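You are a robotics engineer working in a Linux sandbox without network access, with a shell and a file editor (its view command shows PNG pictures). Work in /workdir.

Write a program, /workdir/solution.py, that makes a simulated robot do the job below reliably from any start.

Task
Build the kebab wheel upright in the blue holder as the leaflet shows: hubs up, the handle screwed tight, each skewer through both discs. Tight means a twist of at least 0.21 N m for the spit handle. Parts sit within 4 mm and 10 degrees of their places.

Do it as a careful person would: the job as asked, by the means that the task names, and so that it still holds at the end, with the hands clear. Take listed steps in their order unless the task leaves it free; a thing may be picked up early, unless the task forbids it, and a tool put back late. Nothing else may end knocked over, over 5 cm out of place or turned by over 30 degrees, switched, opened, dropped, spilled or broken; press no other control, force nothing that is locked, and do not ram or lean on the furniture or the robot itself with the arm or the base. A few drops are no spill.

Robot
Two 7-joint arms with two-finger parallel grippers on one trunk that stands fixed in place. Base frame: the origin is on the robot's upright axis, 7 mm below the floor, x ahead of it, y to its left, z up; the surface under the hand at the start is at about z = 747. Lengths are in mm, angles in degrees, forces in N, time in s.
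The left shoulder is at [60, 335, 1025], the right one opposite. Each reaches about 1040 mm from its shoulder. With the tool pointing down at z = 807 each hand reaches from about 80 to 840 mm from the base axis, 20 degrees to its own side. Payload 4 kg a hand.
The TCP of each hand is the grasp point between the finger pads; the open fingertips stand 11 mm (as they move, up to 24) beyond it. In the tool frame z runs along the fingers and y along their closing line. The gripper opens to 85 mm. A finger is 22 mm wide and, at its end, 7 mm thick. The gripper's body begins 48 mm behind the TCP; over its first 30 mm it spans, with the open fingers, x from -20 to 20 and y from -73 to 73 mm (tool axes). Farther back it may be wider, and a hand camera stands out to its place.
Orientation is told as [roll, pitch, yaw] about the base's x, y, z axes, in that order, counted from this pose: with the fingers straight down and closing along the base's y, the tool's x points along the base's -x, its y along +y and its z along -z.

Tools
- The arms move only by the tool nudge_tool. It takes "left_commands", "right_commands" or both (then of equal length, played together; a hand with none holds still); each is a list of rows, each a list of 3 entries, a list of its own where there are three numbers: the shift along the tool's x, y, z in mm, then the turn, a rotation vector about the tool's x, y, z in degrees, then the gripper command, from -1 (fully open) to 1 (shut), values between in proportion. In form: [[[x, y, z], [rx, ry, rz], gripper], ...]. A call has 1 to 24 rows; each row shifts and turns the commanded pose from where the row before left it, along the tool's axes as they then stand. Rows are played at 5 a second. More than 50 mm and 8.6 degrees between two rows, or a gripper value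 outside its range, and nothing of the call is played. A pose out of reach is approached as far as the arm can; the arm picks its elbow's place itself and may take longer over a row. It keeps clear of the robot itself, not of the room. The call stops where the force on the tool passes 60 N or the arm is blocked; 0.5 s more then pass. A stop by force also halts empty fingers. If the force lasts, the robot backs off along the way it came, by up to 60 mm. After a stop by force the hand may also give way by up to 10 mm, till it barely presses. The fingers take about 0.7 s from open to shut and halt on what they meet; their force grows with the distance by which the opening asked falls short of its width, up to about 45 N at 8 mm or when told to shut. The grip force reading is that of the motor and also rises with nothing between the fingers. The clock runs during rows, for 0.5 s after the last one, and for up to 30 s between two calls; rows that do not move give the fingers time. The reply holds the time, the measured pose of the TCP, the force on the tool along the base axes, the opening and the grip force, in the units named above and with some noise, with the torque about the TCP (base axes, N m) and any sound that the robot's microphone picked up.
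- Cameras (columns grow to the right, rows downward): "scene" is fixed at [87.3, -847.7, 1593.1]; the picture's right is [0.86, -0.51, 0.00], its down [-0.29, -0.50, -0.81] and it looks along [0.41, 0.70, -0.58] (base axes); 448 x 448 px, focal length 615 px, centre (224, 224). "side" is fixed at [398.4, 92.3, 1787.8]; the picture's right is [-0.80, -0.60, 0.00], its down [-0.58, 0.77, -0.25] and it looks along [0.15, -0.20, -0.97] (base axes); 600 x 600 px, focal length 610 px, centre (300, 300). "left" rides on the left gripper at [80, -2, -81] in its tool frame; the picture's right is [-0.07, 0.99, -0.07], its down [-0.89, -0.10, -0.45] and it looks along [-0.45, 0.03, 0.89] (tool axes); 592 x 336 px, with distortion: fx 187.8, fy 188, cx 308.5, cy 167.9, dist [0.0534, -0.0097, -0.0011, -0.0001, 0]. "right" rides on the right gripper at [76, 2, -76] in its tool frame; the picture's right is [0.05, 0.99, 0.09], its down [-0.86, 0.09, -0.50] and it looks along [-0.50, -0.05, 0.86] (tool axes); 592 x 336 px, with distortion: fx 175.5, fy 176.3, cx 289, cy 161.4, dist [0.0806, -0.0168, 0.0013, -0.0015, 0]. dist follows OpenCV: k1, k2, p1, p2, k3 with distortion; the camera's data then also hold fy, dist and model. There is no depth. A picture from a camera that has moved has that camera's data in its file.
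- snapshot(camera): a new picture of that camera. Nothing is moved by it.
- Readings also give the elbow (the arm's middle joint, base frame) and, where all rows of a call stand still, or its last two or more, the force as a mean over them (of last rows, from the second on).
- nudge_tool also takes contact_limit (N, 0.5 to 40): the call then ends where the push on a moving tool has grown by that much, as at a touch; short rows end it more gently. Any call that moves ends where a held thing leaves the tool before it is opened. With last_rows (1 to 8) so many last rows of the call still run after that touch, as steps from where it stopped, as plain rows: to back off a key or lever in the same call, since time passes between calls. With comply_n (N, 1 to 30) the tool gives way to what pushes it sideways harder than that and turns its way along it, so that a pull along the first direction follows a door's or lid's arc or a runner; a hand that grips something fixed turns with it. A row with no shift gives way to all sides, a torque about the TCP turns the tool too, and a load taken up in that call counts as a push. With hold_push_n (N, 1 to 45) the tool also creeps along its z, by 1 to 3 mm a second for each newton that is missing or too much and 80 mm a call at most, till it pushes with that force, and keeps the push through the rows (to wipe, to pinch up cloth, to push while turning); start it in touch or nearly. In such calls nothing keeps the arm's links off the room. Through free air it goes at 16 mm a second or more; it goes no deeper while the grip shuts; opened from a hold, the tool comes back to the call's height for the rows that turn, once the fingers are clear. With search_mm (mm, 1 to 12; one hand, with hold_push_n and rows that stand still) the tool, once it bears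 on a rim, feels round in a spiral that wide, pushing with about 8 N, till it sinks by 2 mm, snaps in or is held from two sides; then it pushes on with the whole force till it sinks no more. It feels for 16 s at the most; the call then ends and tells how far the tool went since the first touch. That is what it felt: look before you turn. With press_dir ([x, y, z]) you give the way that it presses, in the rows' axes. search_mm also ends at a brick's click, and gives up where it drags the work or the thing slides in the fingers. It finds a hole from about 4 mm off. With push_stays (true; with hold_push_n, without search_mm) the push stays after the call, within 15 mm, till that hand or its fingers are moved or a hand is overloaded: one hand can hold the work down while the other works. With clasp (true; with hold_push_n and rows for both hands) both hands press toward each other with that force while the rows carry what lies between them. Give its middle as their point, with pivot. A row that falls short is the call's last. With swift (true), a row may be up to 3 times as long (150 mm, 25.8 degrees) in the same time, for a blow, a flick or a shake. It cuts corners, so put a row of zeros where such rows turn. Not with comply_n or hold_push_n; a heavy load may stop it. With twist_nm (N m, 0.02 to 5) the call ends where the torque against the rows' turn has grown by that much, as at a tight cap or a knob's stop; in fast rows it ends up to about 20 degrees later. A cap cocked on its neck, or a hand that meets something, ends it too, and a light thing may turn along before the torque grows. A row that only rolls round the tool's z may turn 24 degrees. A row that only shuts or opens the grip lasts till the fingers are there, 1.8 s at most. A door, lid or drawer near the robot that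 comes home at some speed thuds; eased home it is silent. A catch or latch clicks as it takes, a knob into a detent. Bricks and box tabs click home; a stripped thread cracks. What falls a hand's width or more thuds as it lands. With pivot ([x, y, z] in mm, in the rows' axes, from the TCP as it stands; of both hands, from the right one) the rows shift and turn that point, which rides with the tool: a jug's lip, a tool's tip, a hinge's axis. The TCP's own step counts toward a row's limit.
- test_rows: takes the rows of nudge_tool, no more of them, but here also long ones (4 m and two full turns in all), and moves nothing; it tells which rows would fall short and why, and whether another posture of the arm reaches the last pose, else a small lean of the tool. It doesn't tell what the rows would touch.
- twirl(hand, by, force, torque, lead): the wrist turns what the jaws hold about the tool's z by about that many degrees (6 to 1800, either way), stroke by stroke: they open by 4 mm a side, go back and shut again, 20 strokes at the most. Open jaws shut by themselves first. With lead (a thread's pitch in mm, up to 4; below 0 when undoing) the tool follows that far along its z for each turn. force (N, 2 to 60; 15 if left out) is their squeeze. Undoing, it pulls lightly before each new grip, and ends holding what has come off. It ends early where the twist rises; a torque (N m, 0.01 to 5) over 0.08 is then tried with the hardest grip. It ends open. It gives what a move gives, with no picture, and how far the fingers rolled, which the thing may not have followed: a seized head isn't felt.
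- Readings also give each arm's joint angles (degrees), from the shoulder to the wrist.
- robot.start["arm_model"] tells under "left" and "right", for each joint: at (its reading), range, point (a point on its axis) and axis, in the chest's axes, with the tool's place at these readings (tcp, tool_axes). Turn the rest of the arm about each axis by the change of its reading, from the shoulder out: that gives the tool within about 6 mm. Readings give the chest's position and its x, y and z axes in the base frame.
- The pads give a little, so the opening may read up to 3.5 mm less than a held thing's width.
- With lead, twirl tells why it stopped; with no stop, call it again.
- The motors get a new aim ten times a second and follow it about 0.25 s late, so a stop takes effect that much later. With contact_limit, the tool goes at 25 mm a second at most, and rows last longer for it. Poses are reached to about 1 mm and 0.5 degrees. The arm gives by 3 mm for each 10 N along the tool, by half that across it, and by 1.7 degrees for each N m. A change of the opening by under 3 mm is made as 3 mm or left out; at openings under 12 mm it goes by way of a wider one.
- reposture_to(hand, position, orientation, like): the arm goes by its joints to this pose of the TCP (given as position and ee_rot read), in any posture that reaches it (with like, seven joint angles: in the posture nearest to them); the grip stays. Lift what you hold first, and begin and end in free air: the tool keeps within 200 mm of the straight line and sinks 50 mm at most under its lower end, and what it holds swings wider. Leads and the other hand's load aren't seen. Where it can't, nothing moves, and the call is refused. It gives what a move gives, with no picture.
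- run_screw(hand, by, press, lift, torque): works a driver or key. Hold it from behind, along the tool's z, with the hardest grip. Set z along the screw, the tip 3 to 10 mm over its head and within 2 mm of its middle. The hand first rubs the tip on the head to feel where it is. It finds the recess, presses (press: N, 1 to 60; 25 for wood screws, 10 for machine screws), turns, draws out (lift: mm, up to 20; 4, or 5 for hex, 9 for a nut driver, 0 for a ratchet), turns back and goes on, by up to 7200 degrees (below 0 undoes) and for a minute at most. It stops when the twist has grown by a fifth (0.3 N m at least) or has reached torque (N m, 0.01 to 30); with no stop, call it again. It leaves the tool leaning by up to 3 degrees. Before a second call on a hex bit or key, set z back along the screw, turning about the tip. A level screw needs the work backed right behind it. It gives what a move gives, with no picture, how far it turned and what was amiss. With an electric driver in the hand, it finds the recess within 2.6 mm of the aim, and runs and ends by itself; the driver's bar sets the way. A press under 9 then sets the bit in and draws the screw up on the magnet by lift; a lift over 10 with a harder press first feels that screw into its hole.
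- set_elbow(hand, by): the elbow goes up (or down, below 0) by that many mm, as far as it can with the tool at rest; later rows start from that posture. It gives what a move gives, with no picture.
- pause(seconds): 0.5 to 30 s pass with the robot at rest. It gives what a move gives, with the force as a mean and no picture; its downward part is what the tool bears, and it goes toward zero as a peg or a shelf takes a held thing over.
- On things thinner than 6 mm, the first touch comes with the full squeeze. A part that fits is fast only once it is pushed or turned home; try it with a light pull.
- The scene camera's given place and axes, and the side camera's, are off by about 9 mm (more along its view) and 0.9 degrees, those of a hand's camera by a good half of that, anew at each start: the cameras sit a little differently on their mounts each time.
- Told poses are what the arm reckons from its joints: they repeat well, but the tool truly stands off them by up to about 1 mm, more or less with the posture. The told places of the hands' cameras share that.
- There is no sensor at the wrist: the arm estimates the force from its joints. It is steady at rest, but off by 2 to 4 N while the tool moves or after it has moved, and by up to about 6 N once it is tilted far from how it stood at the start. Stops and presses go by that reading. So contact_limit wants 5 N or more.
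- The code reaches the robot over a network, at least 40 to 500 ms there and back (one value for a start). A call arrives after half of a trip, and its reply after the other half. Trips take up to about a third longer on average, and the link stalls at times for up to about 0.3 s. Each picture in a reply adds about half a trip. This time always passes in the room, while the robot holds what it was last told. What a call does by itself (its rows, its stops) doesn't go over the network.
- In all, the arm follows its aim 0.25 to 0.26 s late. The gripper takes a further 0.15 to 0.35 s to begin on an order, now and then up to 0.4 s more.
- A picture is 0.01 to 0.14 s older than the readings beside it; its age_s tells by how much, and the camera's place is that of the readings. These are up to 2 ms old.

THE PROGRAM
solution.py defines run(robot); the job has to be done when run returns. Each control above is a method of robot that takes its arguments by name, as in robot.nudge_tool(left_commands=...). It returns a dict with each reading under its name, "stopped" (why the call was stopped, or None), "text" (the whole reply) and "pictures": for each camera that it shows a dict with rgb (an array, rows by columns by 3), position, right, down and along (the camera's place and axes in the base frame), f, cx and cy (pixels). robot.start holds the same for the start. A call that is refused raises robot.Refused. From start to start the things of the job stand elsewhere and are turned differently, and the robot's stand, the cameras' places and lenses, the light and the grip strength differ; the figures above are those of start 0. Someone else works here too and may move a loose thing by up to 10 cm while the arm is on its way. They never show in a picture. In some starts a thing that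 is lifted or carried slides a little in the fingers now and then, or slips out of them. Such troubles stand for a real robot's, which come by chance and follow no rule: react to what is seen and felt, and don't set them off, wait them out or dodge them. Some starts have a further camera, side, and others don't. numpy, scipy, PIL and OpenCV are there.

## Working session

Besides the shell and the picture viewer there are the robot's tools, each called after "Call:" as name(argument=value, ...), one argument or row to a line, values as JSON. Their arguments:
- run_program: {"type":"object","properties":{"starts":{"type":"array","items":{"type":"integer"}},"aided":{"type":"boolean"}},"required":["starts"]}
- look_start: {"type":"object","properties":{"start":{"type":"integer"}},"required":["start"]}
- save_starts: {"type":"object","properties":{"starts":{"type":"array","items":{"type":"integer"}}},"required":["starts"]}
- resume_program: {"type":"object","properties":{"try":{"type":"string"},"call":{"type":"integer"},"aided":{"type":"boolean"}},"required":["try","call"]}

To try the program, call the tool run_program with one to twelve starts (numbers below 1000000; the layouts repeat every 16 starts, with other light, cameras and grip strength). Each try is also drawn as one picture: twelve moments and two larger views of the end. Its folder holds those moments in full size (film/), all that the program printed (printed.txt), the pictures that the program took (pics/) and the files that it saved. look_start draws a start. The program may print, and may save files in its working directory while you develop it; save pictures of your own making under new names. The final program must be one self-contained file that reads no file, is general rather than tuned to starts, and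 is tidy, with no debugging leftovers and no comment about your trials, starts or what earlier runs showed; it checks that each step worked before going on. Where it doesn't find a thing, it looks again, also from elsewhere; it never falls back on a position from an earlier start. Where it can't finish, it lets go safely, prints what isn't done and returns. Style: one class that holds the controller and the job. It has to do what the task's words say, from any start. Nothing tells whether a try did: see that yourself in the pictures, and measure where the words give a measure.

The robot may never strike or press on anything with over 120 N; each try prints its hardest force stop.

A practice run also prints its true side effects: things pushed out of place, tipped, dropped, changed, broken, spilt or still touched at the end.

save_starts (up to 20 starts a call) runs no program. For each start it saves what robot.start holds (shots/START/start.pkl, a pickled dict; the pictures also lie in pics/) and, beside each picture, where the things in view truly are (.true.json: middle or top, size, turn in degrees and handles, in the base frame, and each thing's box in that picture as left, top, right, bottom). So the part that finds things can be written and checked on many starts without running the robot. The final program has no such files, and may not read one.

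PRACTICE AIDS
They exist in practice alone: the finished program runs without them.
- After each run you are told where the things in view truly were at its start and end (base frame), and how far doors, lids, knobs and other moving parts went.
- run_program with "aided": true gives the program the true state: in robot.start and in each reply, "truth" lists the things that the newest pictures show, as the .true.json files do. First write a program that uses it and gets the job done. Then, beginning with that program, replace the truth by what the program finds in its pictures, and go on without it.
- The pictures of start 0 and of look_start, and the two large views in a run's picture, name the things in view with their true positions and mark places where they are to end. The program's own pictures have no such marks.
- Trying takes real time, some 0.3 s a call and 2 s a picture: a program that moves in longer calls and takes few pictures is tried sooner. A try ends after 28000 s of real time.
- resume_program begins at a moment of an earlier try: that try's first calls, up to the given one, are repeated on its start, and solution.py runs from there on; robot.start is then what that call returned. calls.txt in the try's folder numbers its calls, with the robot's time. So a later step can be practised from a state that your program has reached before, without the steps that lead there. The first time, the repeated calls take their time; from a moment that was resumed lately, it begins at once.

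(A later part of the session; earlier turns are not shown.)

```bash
    """The thing's pose when the view was taken; a held thing's own pose is in the tool frame."""
    return view.stances[thing.hand].pose @ thing.pose if thing.hand else thing.pose


def project(view, points):
    rays = moved(inv(camera(view)), points) @ view.lens.T
    return rays[..., :2] / np.maximum(rays[..., 2:], 1)


def pixel_index(view, pixels):
    height, width = view.framed.shape
    return (np.clip(pixels[..., 1] + 0.5, 0, height - 1).astype(np.int32) * width
            + np.clip(pixels[..., 0] + 0.5, 0, width - 1).astype(np.int32))


def sample(image, pixels):
    return cv2.remap(image, pixels.astype(np.float32), None, cv2.INTER_CUBIC, borderMode=cv2.BORDER_REPLICATE)


def blurred(image, sigma):
    return cv2.GaussianBlur(image.astype(np.float32), (0, 0), sigma)


def kept(function):
    """Computes a map of a view only once."""
    def lookup(view, *how):
        key = function.__name__, how
        if key not in view.maps:
            view.maps[key] = function(view, *how)
        return view.maps[key]
    return lookup


@kept
def light(view):
    return blurred((view.rgb / 255) ** 2.2, 0.6)


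@kept
def uncovered(view):
    """The pixels that show the room and not a hand."""
    mask = view.framed.astype(np.uint8)
    for stance in view.stances.values():
        for body in gripper(stance.opening).solids:
            corners = moved(stance.pose, body.corners)
            ahead = moved(inv(camera(view)), corners)[:, 2] > 8
            if ahead.mean() > 0.7:
                hull = cv2.convexHull(project(view, corners[ahead]).astype(np.int32))
                cv2.fillConvexPoly(mask, hull, 0)
    return cv2.erode(mask, np.ones((9, 9), np.uint8)).astype(np.float32)


@kept
def edge_maps(view, slack):
    """For each direction, how much more than by chance there is an edge within slack pixels."""
    image = blurred(np.log(view.rgb + 40.0), 0.9)
    dx, dy = (cv2.Sobel(image, cv2.CV_32F, *order, scale=1 / 8) for order in ((1, 0), (0, 1)))
    dx, dy = (d + 1.5 * (d - d.mean(2, keepdims=True)) for d in (dx, dy))
    slopes = [norm(dx * np.cos(a) + dy * np.sin(a), axis=2) for a in np.arange(DIRECTIONS) * np.pi / DIRECTIONS]
    maps = []
    for index, slope in enumerate(slopes):
        strength = np.maximum(slope - 1.5 * slopes[index - DIRECTIONS // 2] - 0.008, 0)
        strength = strength / (cv2.dilate(strength, np.ones((5, 5))) + 0.04)
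        strength = cv2.dilate(strength, cv2.getStructuringElement(cv2.MORPH_ELLIPSE, (2 * slack + 1,) * 2))
        maps.append((strength - cv2.blur(strength, (25, 25))) * view.framed)
    return np.array(maps, np.float32).ravel()


@kept
def colour_map(view, colour):
    """From 0 to 1, how well each pixel suits a colour, judged against the bench's own."""
    image = blurred(view.rgb, 0.8) + 4
    bench = np.median(image[uncovered(view) > 0], 0)
    red, green, blue = np.moveaxis(np.log(image), 2, 0)
    warmth, bench_warmth = red - blue, np.log(bench[0] / bench[2])
    shade = np.log(image.max(2) / bench.max())
    suits = {"blue": -warmth / 0.3 - 0.5,
             "steel": np.minimum(2.2 - 3 * abs(warmth) / max(bench_warmth, 0.3), 3 * shade + 2.5),
             "brass": np.minimum((warmth - bench_warmth) / 0.3, (green - blue) / 0.25 - 1.2),
             "black": np.minimum(-2.5 * shade - 1, 2.5 - 3 * abs(warmth)),
             "maroon": np.minimum((red - green) / 0.15 - 1.5, np.minimum((red + blue - 2 * green) / 0.15 + 0.6,
                                                                        0.7 - 3 * shade))}[colour]
    return (np.clip(suits, 0, 1) * uncovered(view)).astype(np.float32).ravel()


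def hidden(eye, points, blockers):
    """Which points are covered from the eye by (solids, pose, margin) blockers."""
    covered = np.zeros(len(points), bool)
    for solids, pose, margin in blockers:
        back = inv(pose)
        local = moved(back, points)
        rays = moved(back, eye) - local
        for body in solids:
            nearest = np.clip(((body.centre - local) * rays).sum(1) / (rays * rays).sum(1), 0, 1)
            near = ~covered & (norm(local + nearest[:, None] * rays - body.centre, axis=1) < body.radius + margin)
            if near.any():
                depth = margin - local[near] @ body.planes[:, :3].T - body.planes[:, 3]
                rate = rays[near] @ body.planes[:, :3].T + 1e-9
                covered[near] = np.where(rate < 0, depth / rate, 0).max(1, initial=0) \
                    < np.where(rate > 0, depth / rate, 1).min(1, initial=1)
    return covered


def contour(view, model, pose, most, blockers=None):
    """Up to so many points of the model's edges as the view sees them, their pixels and normals."""
    eye = camera(view)[:3, 3]
    rays = moved(inv(pose), eye) - model.points
    first, second = (np.einsum("ij,ij->i", rays, face) > 0 for face in (model.first, model.second))
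    chosen = np.flatnonzero((first != second) | (model.sharp & first))
    chosen = chosen[np.linspace(0, len(chosen) - 1, min(most, len(chosen))).astype(int)]
    points = moved(pose, model.points[chosen])
    if blockers is not None:
        seen = view.framed.ravel()[pixel_index(view, project(view, points))]
        seen[seen] = ~hidden(eye, points[seen], [(model.solids, pose, -0.05), *blockers])
        chosen, points = chosen[seen], points[seen]
    pixels = project(view, points)
    normals = unit(project(view, points + 0.1 * model.tangents[chosen] @ pose[:3, :3].T) - pixels) @ QUARTER_TURN
    return points, pixels, normals


def blockers_of(view, thing, things):
    """All that may cover the thing in the view."""
    if thing.kind is OPEN_PADS:
        backs = [grid([-14, 14], [side * 50, side * 62], [-30, 0]) for side in (1, -1)]
        faces = [grid([10, 12], [side * 40, side * 43], [-30, 7]) for side in (1, -1)]
        return [([solid(c) for c in (*backs, *faces, grid([-12, 12], [-60, 60], [-19, -17]))], placed(view, thing), 0)]
    return [(other.kind.solids, placed(view, other), -0.3) for other in things if other is not thing] \
        + [(gripper(stance.opening).solids, stance.pose, 2.0) for stance in view.stances.values()]


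def scores(view, model, pose, offsets, slack, most, blockers=None):
    """How well the view shows the model at the pose plus each offset, and what share of it is in sight."""
    points, _, normals = contour(view, model, pose, most, blockers)
    direction = np.round(np.arctan2(normals[:, 1], normals[:, 0]) / np.pi * DIRECTIONS).astype(int) % DIRECTIONS
    to_pixels = (view.lens @ inv(camera(view))[:3]).astype(np.float32)
    steps = (offsets @ to_pixels[:, :3].T).astype(np.float32)

    def indices(spots):
        rays = steps[:, None] + (spots @ to_pixels[:, :3].T + to_pixels[:, 3]).astype(np.float32)
        return pixel_index(view, rays[..., :2] / np.maximum(rays[..., 2:], 1))

    index = indices(points)
    sight = uncovered(view).ravel()[index] if blockers is None else np.ones(index.shape, np.float32)
    score = (edge_maps(view, slack)[index + direction * view.framed.size] * sight).sum(1) / most
    if model.colour:
        weight = 0.25 if blockers is None else 0.05
        score += weight * colour_map(view, model.colour)[indices(moved(pose, model.spots))].mean(1)
    return score, sight.sum(1) / most


def snap(views, thing, things, poses, offsets, slack=0):
    """Moves the thing to the best of the poses and offsets, which are given in its parent frame."""
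    total = np.zeros((len(poses), len(offsets)))
    for view in views:
        parent = view.stances[thing.hand].pose if thing.hand else np.eye(4)
        blockers = blockers_of(view, thing, things)
        for row, pose in zip(total, poses):
            row += scores(view, thing.kind, parent @ pose, offsets @ parent[:3, :3].T, slack, 300, blockers)[0]
    best, step = np.unravel_index(total.argmax(), total.shape)
    thing.pose = shift(offsets[step]) @ poses[best]


def proposals(views, model, rests, low, high, floor, count):
    """The likeliest poses of a thing that rests on the bench between two corners."""
    upright = model.length > 90 and rests[0][2, 2] > 0.9 and model is not LEAFLET
    tile, step = (60, 3) if upright else (180, 5)
    offsets = grid(*[np.arange(-tile / 2, tile / 2, step)] * 2, [0])
    centres = grid(*(np.arange(a + tile / 2, b + tile / 2, tile) for a, b in zip(low, high)), [floor])
    found = []
    for centre, rest in itertools.product(centres, rests):
        pose = shift(centre) @ rest
        nearest = sorted(views, key=lambda view: norm(camera(view)[:3, 3] - centre)
                         + 400 * (1 - uncovered(view).ravel()[pixel_index(view, project(view, centre))]))
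        score, sight = np.sum([scores(view, model, pose, offsets, 1, 48) for view in nearest[:4]], 0)
        score /= sight + 1
        for index in np.argsort(-score)[:12]:
            found.append((score[index], shift(offsets[index]) @ pose))
    chosen = []
    for score, pose in sorted(found, key=lambda item: -item[0]):
        if all(norm(moved(pose, model.spots.mean(0)) - moved(other, model.spots.mean(0))) > 20 for other in chosen):
            chosen.append(pose)
            if len(chosen) == count:
                break
    return chosen


def edges_near(view, pixels, normals, reach):
    """For each pixel the way to the likeliest edge along its normal, and that edge's clearness from 0 to 1."""
    steps = np.arange(-reach - 1, reach + 1.01, 0.5)
    lines = pixels[:, None] + steps[:, None] * normals[:, None]
    left, middle, right = (sample(light(view), lines + side * (normals @ QUARTER_TURN)[:, None])
                           for side in (-1.2, 0, 1.2))
    profile = (left + middle + right) / 3
    gain = (np.maximum(profile.mean(1, keepdims=True), 0) + 0.015) ** -0.7
    slope = norm((profile[:, 2:] - profile[:, :-2]) * gain, axis=2)
    sideways = norm((left - right)[:, 2:-2] * gain, axis=2) / 2.4
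    before, at, after = slope[:, :-2], slope[:, 1:-1], slope[:, 2:]
    strength = np.maximum(at - sideways - 0.015, 0) * ((at >= after) & (at > before))
    clear = strength / (strength + 0.06)
    best = np.arange(len(pixels)), (clear * np.exp(-0.5 * (steps[2:-2] / (0.6 * reach)) ** 2)).argmax(1)
    fraction = 0.25 * (before[best] - after[best]) / np.minimum(before[best] - 2 * at[best] + after[best], -1e-6)
    return steps[2:-2][best[1]] + np.clip(fraction, -0.3, 0.3), clear[best]


def agreement(views, thing, things):
    """From 0 to 1, how much of the thing's visible outline lies on clear edges."""
    clear = [np.zeros(15)]
    for view in views:
        _, pixels, normals = contour(view, thing.kind, placed(view, thing), 300, blockers_of(view, thing, things))
        if len(pixels):
            way, clearness = edges_near(view, pixels, normals, 2)
            clear.append(clearness * np.exp(-0.5 * (way / 0.7) ** 2))
    return np.concatenate(clear).mean()


def loosely(holder, give, twist, pivot=None):
    """An unknown for fit: a pose that may shift and turn by about so much along its parent's axes."""
    spread = np.maximum(np.r_[np.broadcast_to(give, 3), np.broadcast_to(twist, 3)], 1e-3)
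    pivot = holder.pose[:3, 3] if pivot is None else pivot
    return Record(holder=holder, start=holder.pose, pivot=np.array(pivot, float), spread=spread)


def fit(views, fitted, things, unknowns, reaches=(3, 2, 2)):
    """Adjusts the unknown poses (of things, hands and camera mounts) till the outlines lie on edges."""
    stiffness = np.concatenate([unknown.spread for unknown in unknowns]) ** -2.0
    state = np.zeros(len(stiffness))
    for reach in reaches:
        slopes, ways, weights = [np.zeros((0, len(state)))], [[]], [[]]
        for view, thing in itertools.product(views, fitted):
            points, pixels, normals = contour(view, thing.kind, placed(view, thing), 500,
                                              blockers_of(view, thing, things))
            if not len(points):
                continue
            pull = np.column_stack([((project(view, points + 0.1 * axis) - pixels) * normals).sum(1) * 10
                                    for axis in (X, Y, Z)])
            stance, rows = view.stances[view.hand], np.zeros((len(points), len(state)))
            for index, unknown in enumerate(unknowns):
                holder = unknown.holder
                sign = (holder is thing) + (holder is view.stances.get(thing.hand)) \
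                    - (holder is stance) - (holder is view.mount)
                if sign:
                    parent = view.stances[holder.hand].pose if holder.hand else np.eye(4)
                    lever = moved(inv(parent), points) - unknown.pivot - state[6 * index:6 * index + 3]
                    local = sign * pull @ parent[:3, :3]
                    rows[:, 6 * index:6 * index + 6] = np.hstack([local, np.radians(np.cross(lever, local))])
            way, clearness = edges_near(view, pixels, normals, reach)
            slopes.append(rows)
            ways.append(way)
            weights.append(clearness ** 2 * np.minimum(norm(pull, axis=1), 1.5))
        slopes, ways, weights = np.vstack(slopes), np.concatenate(ways), np.concatenate(weights)
        step = np.zeros(len(state))
        for _ in range(6):
            trust = weights / (1 + ((ways - slopes @ step) / (reach / 4)) ** 2)
            step = np.linalg.solve((slopes.T * trust) @ slopes + np.diag(stiffness),
                                   slopes.T @ (trust * ways) - stiffness * state)
        state += step
        for unknown, change in zip(unknowns, state.reshape(-1, 6)):
            unknown.holder.pose = shift(change[:3]) @ turn(change[3:], unknown.pivot) @ unknown.start
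E
cat > src/e_ctrl.py <<'E'


# ---------------------------------------------------------------- the controller and the job

BENCH_GUESS = 742.0
SIDE_LIMIT = 545.0
SURVEY = [(430, 250, 280, 0), (560, 60, 260, 90), (680, 200, 260, 180), (650, 260, 260, 270)]


class Trouble(Exception):
    """A step did not go as planned."""


class KebabWheel:
    def __init__(self, robot):
        self.robot = robot
        self.reading = robot.start
        x, _, z = self.reading["chest axes"]
        chest = frame(self.reading["chest position"], z, x)
        self.arms = [Record(name=name, side=side, links=linkage(robot.start["arm_model"][name], chest),
                            opening=FULLY_OPEN, load=None) for name, side in (("left", 1), ("right", -1))]
        for arm in self.arms:
            picture = robot.start["pictures"][arm.name]
            told = frame(picture["position"], picture["along"], picture["right"])
            arm.mount = Record(pose=inv(self.tool(arm)) @ told, hand=arm.name)
            arm.lens, arm.size = lens(picture), np.array(picture["rgb"].shape[1::-1])
            arm.home = shift([400, arm.side * 290, BENCH_GUESS + 330]) @ leaning(180 + arm.side * 35, 0)
        self.bench = BENCH_GUESS
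        self.headroom = 200.0
        self.things = []
        self.holder = None

    # ------------------------------------------------------------ readings

    def tool(self, arm):
        pose = shift(self.reading[arm.name + "_position"])
        pose[:3, :3] = Rotation.from_euler("xyz", self.reading[arm.name + "_ee_rot"], degrees=True).as_matrix()
        return pose @ turn(Y * 180)

    def joints(self, arm):
        return np.array(self.reading[arm.name + "_joint angles"], float)

    def width(self, arm):
        return float(np.clip(self.reading[arm.name + "_gripper_width"], 0, FULLY_OPEN))

    def other(self, arm):
        return self.arms[arm is self.arms[0]]

    def look(self, *arms):
        """Views from these hands' cameras, with both hands at rest."""
        stances = {arm.name: Record(pose=self.tool(arm), opening=round(self.width(arm)), hand=None)
                   for arm in self.arms}
        return [view_of(self.robot.snapshot(camera=arm.name)["pictures"][arm.name], arm, stances) for arm in arms]

    # ------------------------------------------------------------ moving

    def limbs(self, arm, joints):
        """Balls along the upper arm and the forearm."""
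        points = forward(arm.links, joints)[1]
        line = np.vstack([np.linspace(points[1], points[3], 7)[2:], np.linspace(points[3], points[5], 8)[1:]])
        return np.column_stack([line, np.full(len(line), 56.0)])

    def gaps(self, arm, poses, opening=None, load=None, ignore=(), alone=False):
        """The clearance of the hand, and of a load (kind, pose in the tool), at each pose."""
        balls = gripper(round(self.width(arm) if opening is None else opening)).balls
        if load:
            points = moved(load[1], load[0].points[::max(1, len(load[0].points) // 250)])
            balls = np.vstack([balls, np.column_stack([points, np.zeros(len(points))])])
        return self.room(arm, carried(poses, balls), ignore, alone)

    def room(self, arm, balls, ignore=(), alone=False):
        """The clearance of sets of balls from the bench, the things on it and, unless alone, the other arm."""
        things = [thing for thing in self.things if not thing.hand and not any(thing is it for it in ignore)]
        gaps = np.minimum(clearance(balls, things), (np.minimum(
            balls[..., 2] - self.bench - self.headroom, SIDE_LIMIT - abs(balls[..., 1])) - balls[..., 3]).min(-1))
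        if not alone:
            other = self.other(arm)
            hand = [Record(kind=gripper(round(self.width(other))), pose=self.tool(other))]
            if other.load and not any(other.load is it for it in ignore):
                hand.append(Record(kind=other.load.kind, pose=self.tool(other) @ other.load.pose))
            gaps = np.minimum(gaps, clearance(balls, hand) - 14)
            bulk = balls[:, balls[0, :, 3] > 3.5]
            for limb in self.limbs(other, self.joints(other)):
                gaps = np.minimum(gaps, (norm(bulk[..., :3] - limb[:3], axis=-1) - bulk[..., 3]).min(-1) - limb[3] - 14)
        return gaps

    def passable(self, arm, path, ignore=()):
        """Whether the arm can follow the path and keep its distance, less so close to the ends."""
        poses = [self.tool(arm), *path]
        between = [glide(a, b, stride=13, swing=4) for a, b in zip(poses, poses[1:])]
        poses = np.array([poses[0], *itertools.chain(*between)])
        gaps = self.gaps(arm, poses, load=arm.load and (arm.load.kind, arm.load.pose), ignore=ignore)
        steps = np.arange(len(poses))
        if (gaps < np.minimum(12, np.minimum(gaps[0] + 0.7 * steps, gaps[-1] + 0.7 * steps[::-1]) - 2)).any():
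            return False
        joints = postures(arm.links, self.joints(arm), path)
        return bool(joints) and self.room(arm, np.array([self.limbs(arm, q) for q in joints[::-2]]), ignore).min() > 0

    def route(self, arm, goal, ignore=(), tries=40):
        """A free path to the goal: straight, else over or round what is in the way. None if there is none."""
        def within_reach(pose):
            span = wrist_of(pose) - arm.links.shoulder
            level = np.sqrt(max((STRETCH - 15) ** 2 - span[2] ** 2, 1))
            return shift(np.r_[span[:2], 0] * min(0, level / norm(span[:2]) - 1)) @ pose

        def raised(pose, height):
            return within_reach(shift(Z * max(0, self.bench + height - pose[2, 3])) @ pose)

        start, chance = self.tool(arm), np.random.default_rng(0)
        ways = [long_way for long_way in (False, True)
                if postures(arm.links, self.joints(arm),
                            [within_reach(pose) for pose in glide(start, goal, long_way, 50, 12)] + [goal])]
        low = min(start[2, 3], goal[2, 3]) - self.bench
        for attempt, long_way in itertools.product(range(tries), ways):
            height = low + 50 * attempt if attempt < 8 else chance.uniform(low, 450)
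            first, last = (raised(start, height), raised(goal, height)) if attempt else (start, goal)
            middle = glide(first, last, long_way)
            if attempt >= 8:
                middle = glide(first, last, long_way, stride=min(15, norm(last[:3, 3] - first[:3, 3]) / 14 + 1))
                bulge = chance.normal(0, 70, 3)
                middle = [shift(bulge * np.sin(np.pi * (i + 1) / len(middle))) @ pose for i, pose in enumerate(middle)]
            stops = [start] + [first] * (attempt > 0) + [within_reach(pose) for pose in middle[:-1]] + [last, goal]
            path = [pose for a, b in zip(stops, stops[1:]) if not np.allclose(a, b) for pose in glide(a, b, False, 30, 8)]
            if self.passable(arm, path or [goal], ignore):
                return path or [goal]
        return None

    def play(self, arm, path, rest=2, **options):
        """Plays the poses as rows and waits so many rows more. Returns why it stopped early, if it did."""
        grip = float(1 - 2 * arm.opening / FULLY_OPEN)
        poses = [self.tool(arm), *path]
        poses += poses[-1:] * rest
        steps = [inv(a) @ b for a, b in zip(poses, poses[1:])]
        rows = [[step[:3, 3].round(3).tolist(), turn_of(step).round(4).tolist(), grip] for step in steps]
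        for first in range(0, len(rows), 24):
            self.reading = self.robot.nudge_tool(**{arm.name + "_commands": rows[first:first + 24]}, **options)
            if self.reading["stopped"]:
                return self.reading["stopped"]
            if "out of reach" in self.reading["text"]:
                raise Trouble(f"the {arm.name} hand fell short of its way")
        return None

    def follow(self, arm, path, **options):
        stop = self.play(arm, path, **options)
        if stop:
            raise Trouble(stop)

    def settle(self, arm, goal, tolerance=0.6, tries=3):
        """Takes up what is left of the way to a goal close by."""
        for _ in range(tries):
            error = inv(self.tool(arm)) @ goal
            if norm(error[:3, 3]) < tolerance and norm(turn_of(error)) < tolerance / 2:
                return
            self.follow(arm, glide(self.tool(arm), goal, stride=6, swing=2))

    def go(self, arm, goal, ignore=()):
        path = self.route(arm, goal, ignore)
        if not path:
            raise Trouble(f"the {arm.name} hand has no free way")
        self.follow(arm, path)

    def set_opening(self, arm, opening):
        arm.opening = float(np.clip(opening, 0, FULLY_OPEN))
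        self.play(arm, [], rest=3)

    def park(self, arm):
        if norm(self.tool(arm)[:3, 3] - arm.home[:3, 3]) > 15:
            self.go(arm, arm.home)

    def sweep(self, arm, offset=(0, 0, 0)):
        """Views of the whole bench from above, with the camera turned all ways."""
        views = []
        for x, y, height, roll in SURVEY:
            goal = shift(np.add([x, arm.side * y, self.bench + height], offset)) @ leaning(180 + arm.side * roll, 0)
            path = self.route(arm, goal, tries=8) if self.gaps(arm, [goal])[0] > 10 else None
            if path:
                self.follow(arm, path)
                views += self.look(arm)
        self.park(arm)
        return views
E
cat > src/f_job.py <<'E'
E
cat > src/z_run.py <<'E'


def run(robot):
    KebabWheel(robot).build()
E
cat > build.sh <<'E'
#!/bin/bash
cd /workdir; cat src/*.py > main.py; cp main.py solution.py
if [ -n "$1" ]; then cat dev/rec.py "$@" >> solution.py; fi
python3 -m py_compile solution.py
E
chmod +x build.sh
cat > dev/rec.py <<'E'


# ======== DEV ONLY
import pickle, time, traceback
np.set_printoptions(suppress=True, precision=2, linewidth=200)
class Rec:
    def __init__(s, robot):
        s.r = robot; s.start = robot.start; s.Refused = robot.Refused; s.last = robot.start; s.n = 0; s.shots = []; s.calls = []
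        s.truth = robot.start.get('truth'); s.t0 = time.time()
    def __getattr__(s, name):
        def call(**kw):
            r = getattr(s.r, name)(**kw); s.n += 1
            if name == 'snapshot':
                s.truth = r.get('truth')
                s.shots.append(dict(n=s.n, cam=kw['camera'], pic=r['pictures'][kw['camera']], truth=s.truth, reading={k: v for k, v in s.last.items() if k not in ('pictures', 'truth', 'arm_model', 'text')}))
            elif 't' in r:
                s.last = r
            s.calls.append((s.n, name, {k: (len(v) if 'commands' in k else v) for k, v in kw.items()}, r['text']))
            if r['stopped'] or 'out of reach' in r['text'] or 'sound' in r['text'] or 'heard' in r['text']:
                print('   #%d' % s.n, name, [l[:170] for l in r['text'].split('\n') if any(w in l for w in ('stopped', 'reach', 'sound', 'heard'))] or r['stopped'])
            return r
        return call
    def save(s, **extra):
        pickle.dump(dict(start=s.start, shots=s.shots, calls=s.calls, **extra), open('log.pkl', 'wb'))
        print('real s', round(time.time() - s.t0), 'cpu', round(time.process_time()))
E
cat > dev/h_survey.py <<'E'
def run(robot):
    rec = Rec(robot); job = KebabWheel(rec)
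    try:
        for arm in job.arms: job.park(arm)
        for arm in job.arms:
            print(len(job.sweep(arm)), job.joints(arm))
    finally:
        rec.save()
E
./build.sh dev/h_survey.py
cat > dev/fake.py <<'E'
"""kinematic stand-in for the robot, to check planning code offline"""
import pickle, sys
sys.path.insert(0,'/workdir')
from main import *
class Fake:
    class Refused(Exception): pass
    def __init__(s,k):
        s.start=pickle.load(open(f'/workdir/shots/{k}/start.pkl','rb'));s.r=dict(s.start);s.job=KebabWheel(s);s.n=0;s.rows=0
    def snapshot(s,camera): return dict(pictures={camera:s.start['pictures'][camera]},stopped=None,text='')
    def put(s,arm,pose,q):
        s.r=dict(s.r);s.r[arm.name+'_position']=pose[:3,3].tolist();s.r[arm.name+'_ee_rot']=Rotation.from_matrix((pose@turn(-Y*180))[:3,:3]).as_euler('xyz',degrees=True).tolist();s.r[arm.name+'_joint angles']=list(q)
    def nudge_tool(s,**kw):
        s.n+=1;s.r=dict(s.r,stopped=None,text='')
        for arm in s.job.arms:
            rows=kw.get(arm.name+'_commands')
            if not rows: continue
            assert 1<=len(rows)<=24;s.job.reading=s.r;pose=s.job.tool(arm);q=s.job.joints(arm)
            for d,r,g in rows:
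                assert norm(d)<=50 and (norm(r)<=8.6 or norm(r[:2])+norm(d)==0 and norm(r)<=24) and -1<=g<=1,(d,r,g)
                p=pose@shift(d)@turn(r);qq=postures(Record(**{**vars(arm.links),'limits':arm.links.limits+[[-4],[4]]}),q,[p]);s.rows+=1
                if not qq: s.r['text']='out of reach';break
                pose,q=p,qq[0]
            s.put(arm,pose,q);s.r[arm.name+'_gripper_width']=max((1-g)/2*85,getattr(s,'minw',0))
        return s.r
E
cat > /tmp/a.py <<'E'
import sys,time;sys.path.insert(0,'dev')
from fake import *
for k in range(16):
    f=Fake(k);job=f.job;t=time.time()
    for arm in job.arms: job.park(arm)
    print(k,[(len(job.sweep(arm)), job.joints(arm).round()) for arm in job.arms],f.n,f.rows,round(time.time()-t,1))
E
python3 /tmp/a.py; python3 -c "
from main import *; print(len(gripper(85).balls),[(k.name,len(k.points)) for k in (HOLDER,ROD,DISC,SLEEVE,HANDLE,SKEWER)])"
```

```text
0 [(4, array([  71.,   37.,  110.,   98.,  -35.,   95., -174.])), (4, array([  71.,   38.,  111.,   98.,  -35.,   96., -174.]))] 12 161 0.4
1 [(4, array([  71.,   38.,  111.,   98.,  -35.,   96., -174.])), (4, array([  71.,   38.,  111.,   99.,  -35.,   96., -174.]))] 12 162 0.4
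2 [(4, array([  71.,   37.,  110.,   98.,  -35.,   95., -175.])), (4, array([  70.,   38.,  111.,   98.,  -35.,   96., -174.]))] 12 161 0.4
3 [(4, array([  71.,   37.,  110.,   98.,  -34.,   95., -175.])), (4, array([  70.,   38.,  111.,   98.,  -35.,   96., -173.]))] 12 163 0.4
4 [(4, array([  71.,   37.,  110.,   98.,  -34.,   95., -175.])), (4, array([  71.,   37.,  110.,   98.,  -34.,   95., -175.]))] 12 162 0.4
5 [(4, array([  71.,   38.,  111.,   98.,  -35.,   96., -174.])), (4, array([  71.,   37.,  110.,   98.,  -35.,   95., -175.]))] 12 160 0.4
6 [(4, array([  70.,   39.,  112.,   99.,  -36.,   97., -172.])), (4, array([  70.,   39.,  112.,   98.,  -36.,   97., -172.]))] 13 194 0.5
7 [(4, array([  71.,   37.,  110.,   98.,  -35.,   95., -175.])), (4, array([  71.,   37.,  110.,   98.,  -35.,   95., -174.]))] 12 160 0.4
8 [(4, array([  70.,   38.,  111.,   98.,  -35.,   96., -174.])), (4, array([  71.,   37.,  110.,   98.,  -34.,   95., -175.]))] 12 161 0.4
9 [(4, array([  69.,   40.,  113.,   98.,  -37.,   98., -171.])), (4, array([  71.,   37.,  111.,   98.,  -35.,   96., -174.]))] 12 165 0.4
10 [(4, array([  71.,   37.,  110.,   98.,  -35.,   95., -174.])), (4, array([  70.,   38.,  111.,   98.,  -35.,   96., -174.]))] 12 161 0.4
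671 [('holder', 1486), ('spit rod', 1378), ('skewer disc', 1436), ('spacer sleeve', 2272), ('spit handle', 480), ('kebab skewer', 1728)]Traceback (most recent call last):
  File "/tmp/a.py", line 5, in <module>
    for arm in job.arms: job.park(arm)
                         ~~~~~~~~^^^^^
  File "/workdir/main.py", line 777, in park
    self.go(arm, arm.home)
    ~~~~~~~^^^^^^^^^^^^^^^
  File "/workdir/main.py", line 768, in go
    raise Trouble(f"the {arm.name} hand has no free way")
main.Trouble: the right hand has no free way
```

```bash
cd /workdir && ls -la . src dev runs && wc -l src/*.py
```

```text
.:
total 132
drwxr-xr-x 11 agent agent  4096 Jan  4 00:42 .
drwxr-xr-x 22 root  root   4096 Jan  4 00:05 ..
drwxr-xr-x  2 agent agent  4096 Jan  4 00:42 __pycache__
-rwxr-xr-x  1 agent agent   166 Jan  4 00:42 build.sh
drwxr-xr-x  2 agent agent  4096 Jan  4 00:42 dev
-rw-r--r--  1 agent agent 38553 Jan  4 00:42 main.py
drwxr-xr-x  2 agent agent  4096 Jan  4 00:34 p
drwxr-xr-x  2 agent agent  4096 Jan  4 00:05 pics
drwxr-xr-x  5 agent agent  4096 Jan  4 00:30 runs
drwxr-xr-x 22 agent agent  4096 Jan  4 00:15 shots
-rw-r--r--  1 agent agent 40216 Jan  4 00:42 solution.py
drwxr-xr-x  2 agent agent  4096 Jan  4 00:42 src
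drwxr-xr-x  3 agent agent  4096 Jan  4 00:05 start0
drwxr-xr-x  2 agent agent  4096 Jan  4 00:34 view

dev:
total 80
drwxr-xr-x  2 agent agent 4096 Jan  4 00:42 .
drwxr-xr-x 11 agent agent 4096 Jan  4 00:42 ..
-rw-r--r--  1 agent agent 2189 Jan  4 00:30 base0.py
-rw-r--r--  1 agent agent 1446 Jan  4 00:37 cal1.pkl
-rw-r--r--  1 agent agent 1742 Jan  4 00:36 cal1.py
-rw-r--r--  1 agent agent 2448 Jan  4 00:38 cal2.pkl
-rw-r--r--  1 agent agent 2412 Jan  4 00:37 cal2.py
-rw-r--r--  1 agent agent  720 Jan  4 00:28 crop.py
-rw-r--r--  1 agent agent  243 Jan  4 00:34 dump.py
-rw-r--r--  1 agent agent 1461 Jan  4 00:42 fake.py
-rw-r--r--  1 agent agent  229 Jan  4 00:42 h_survey.py
-rw-r--r--  1 agent agent 1669 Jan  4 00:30 kin0.py
-rw-r--r--  1 agent agent  772 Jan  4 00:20 mont.py
-rw-r--r--  1 agent agent  354 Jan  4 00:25 mont2.py
-rw-r--r--  1 agent agent 1434 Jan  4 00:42 rec.py
-rw-r--r--  1 agent agent  705 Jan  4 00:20 summ.py
-rw-r--r--  1 agent agent 1074 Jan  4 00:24 summ2.py
-rw-r--r--  1 agent agent 1429 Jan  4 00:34 vis0.py
-rw-r--r--  1 agent agent 5880 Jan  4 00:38 vis1.py

runs:
total 20
drwxr-xr-x  5 agent agent 4096 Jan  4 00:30 .
drwxr-xr-x 11 agent agent 4096 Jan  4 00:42 ..
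drwxr-xr-x  3 agent agent 4096 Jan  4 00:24 002_start5
drwxr-xr-x  4 agent agent 4096 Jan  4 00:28 003_start0
drwxr-xr-x  4 agent agent 4096 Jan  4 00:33 004_start1

src:
total 60
drwxr-xr-x  2 agent agent  4096 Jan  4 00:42 .
drwxr-xr-x 11 agent agent  4096 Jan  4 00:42 ..
-rw-r--r--  1 agent agent  4481 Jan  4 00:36 a_geom.py
-rw-r--r--  1 agent agent  3189 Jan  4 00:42 b_things.py
-rw-r--r--  1 agent agent  6871 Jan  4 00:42 c_arm.py
-rw-r--r--  1 agent agent 14663 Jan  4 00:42 d_vision.py
-rw-r--r--  1 agent agent  9301 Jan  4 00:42 e_ctrl.py
-rw-r--r--  1 agent agent     0 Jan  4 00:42 f_job.py
-rw-r--r--  1 agent agent    48 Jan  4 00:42 z_run.py
  127 src/a_geom.py
   59 src/b_things.py
  138 src/c_arm.py
  285 src/d_vision.py
  180 src/e_ctrl.py
    0 src/f_job.py
    4 src/z_run.py
  793 total
```

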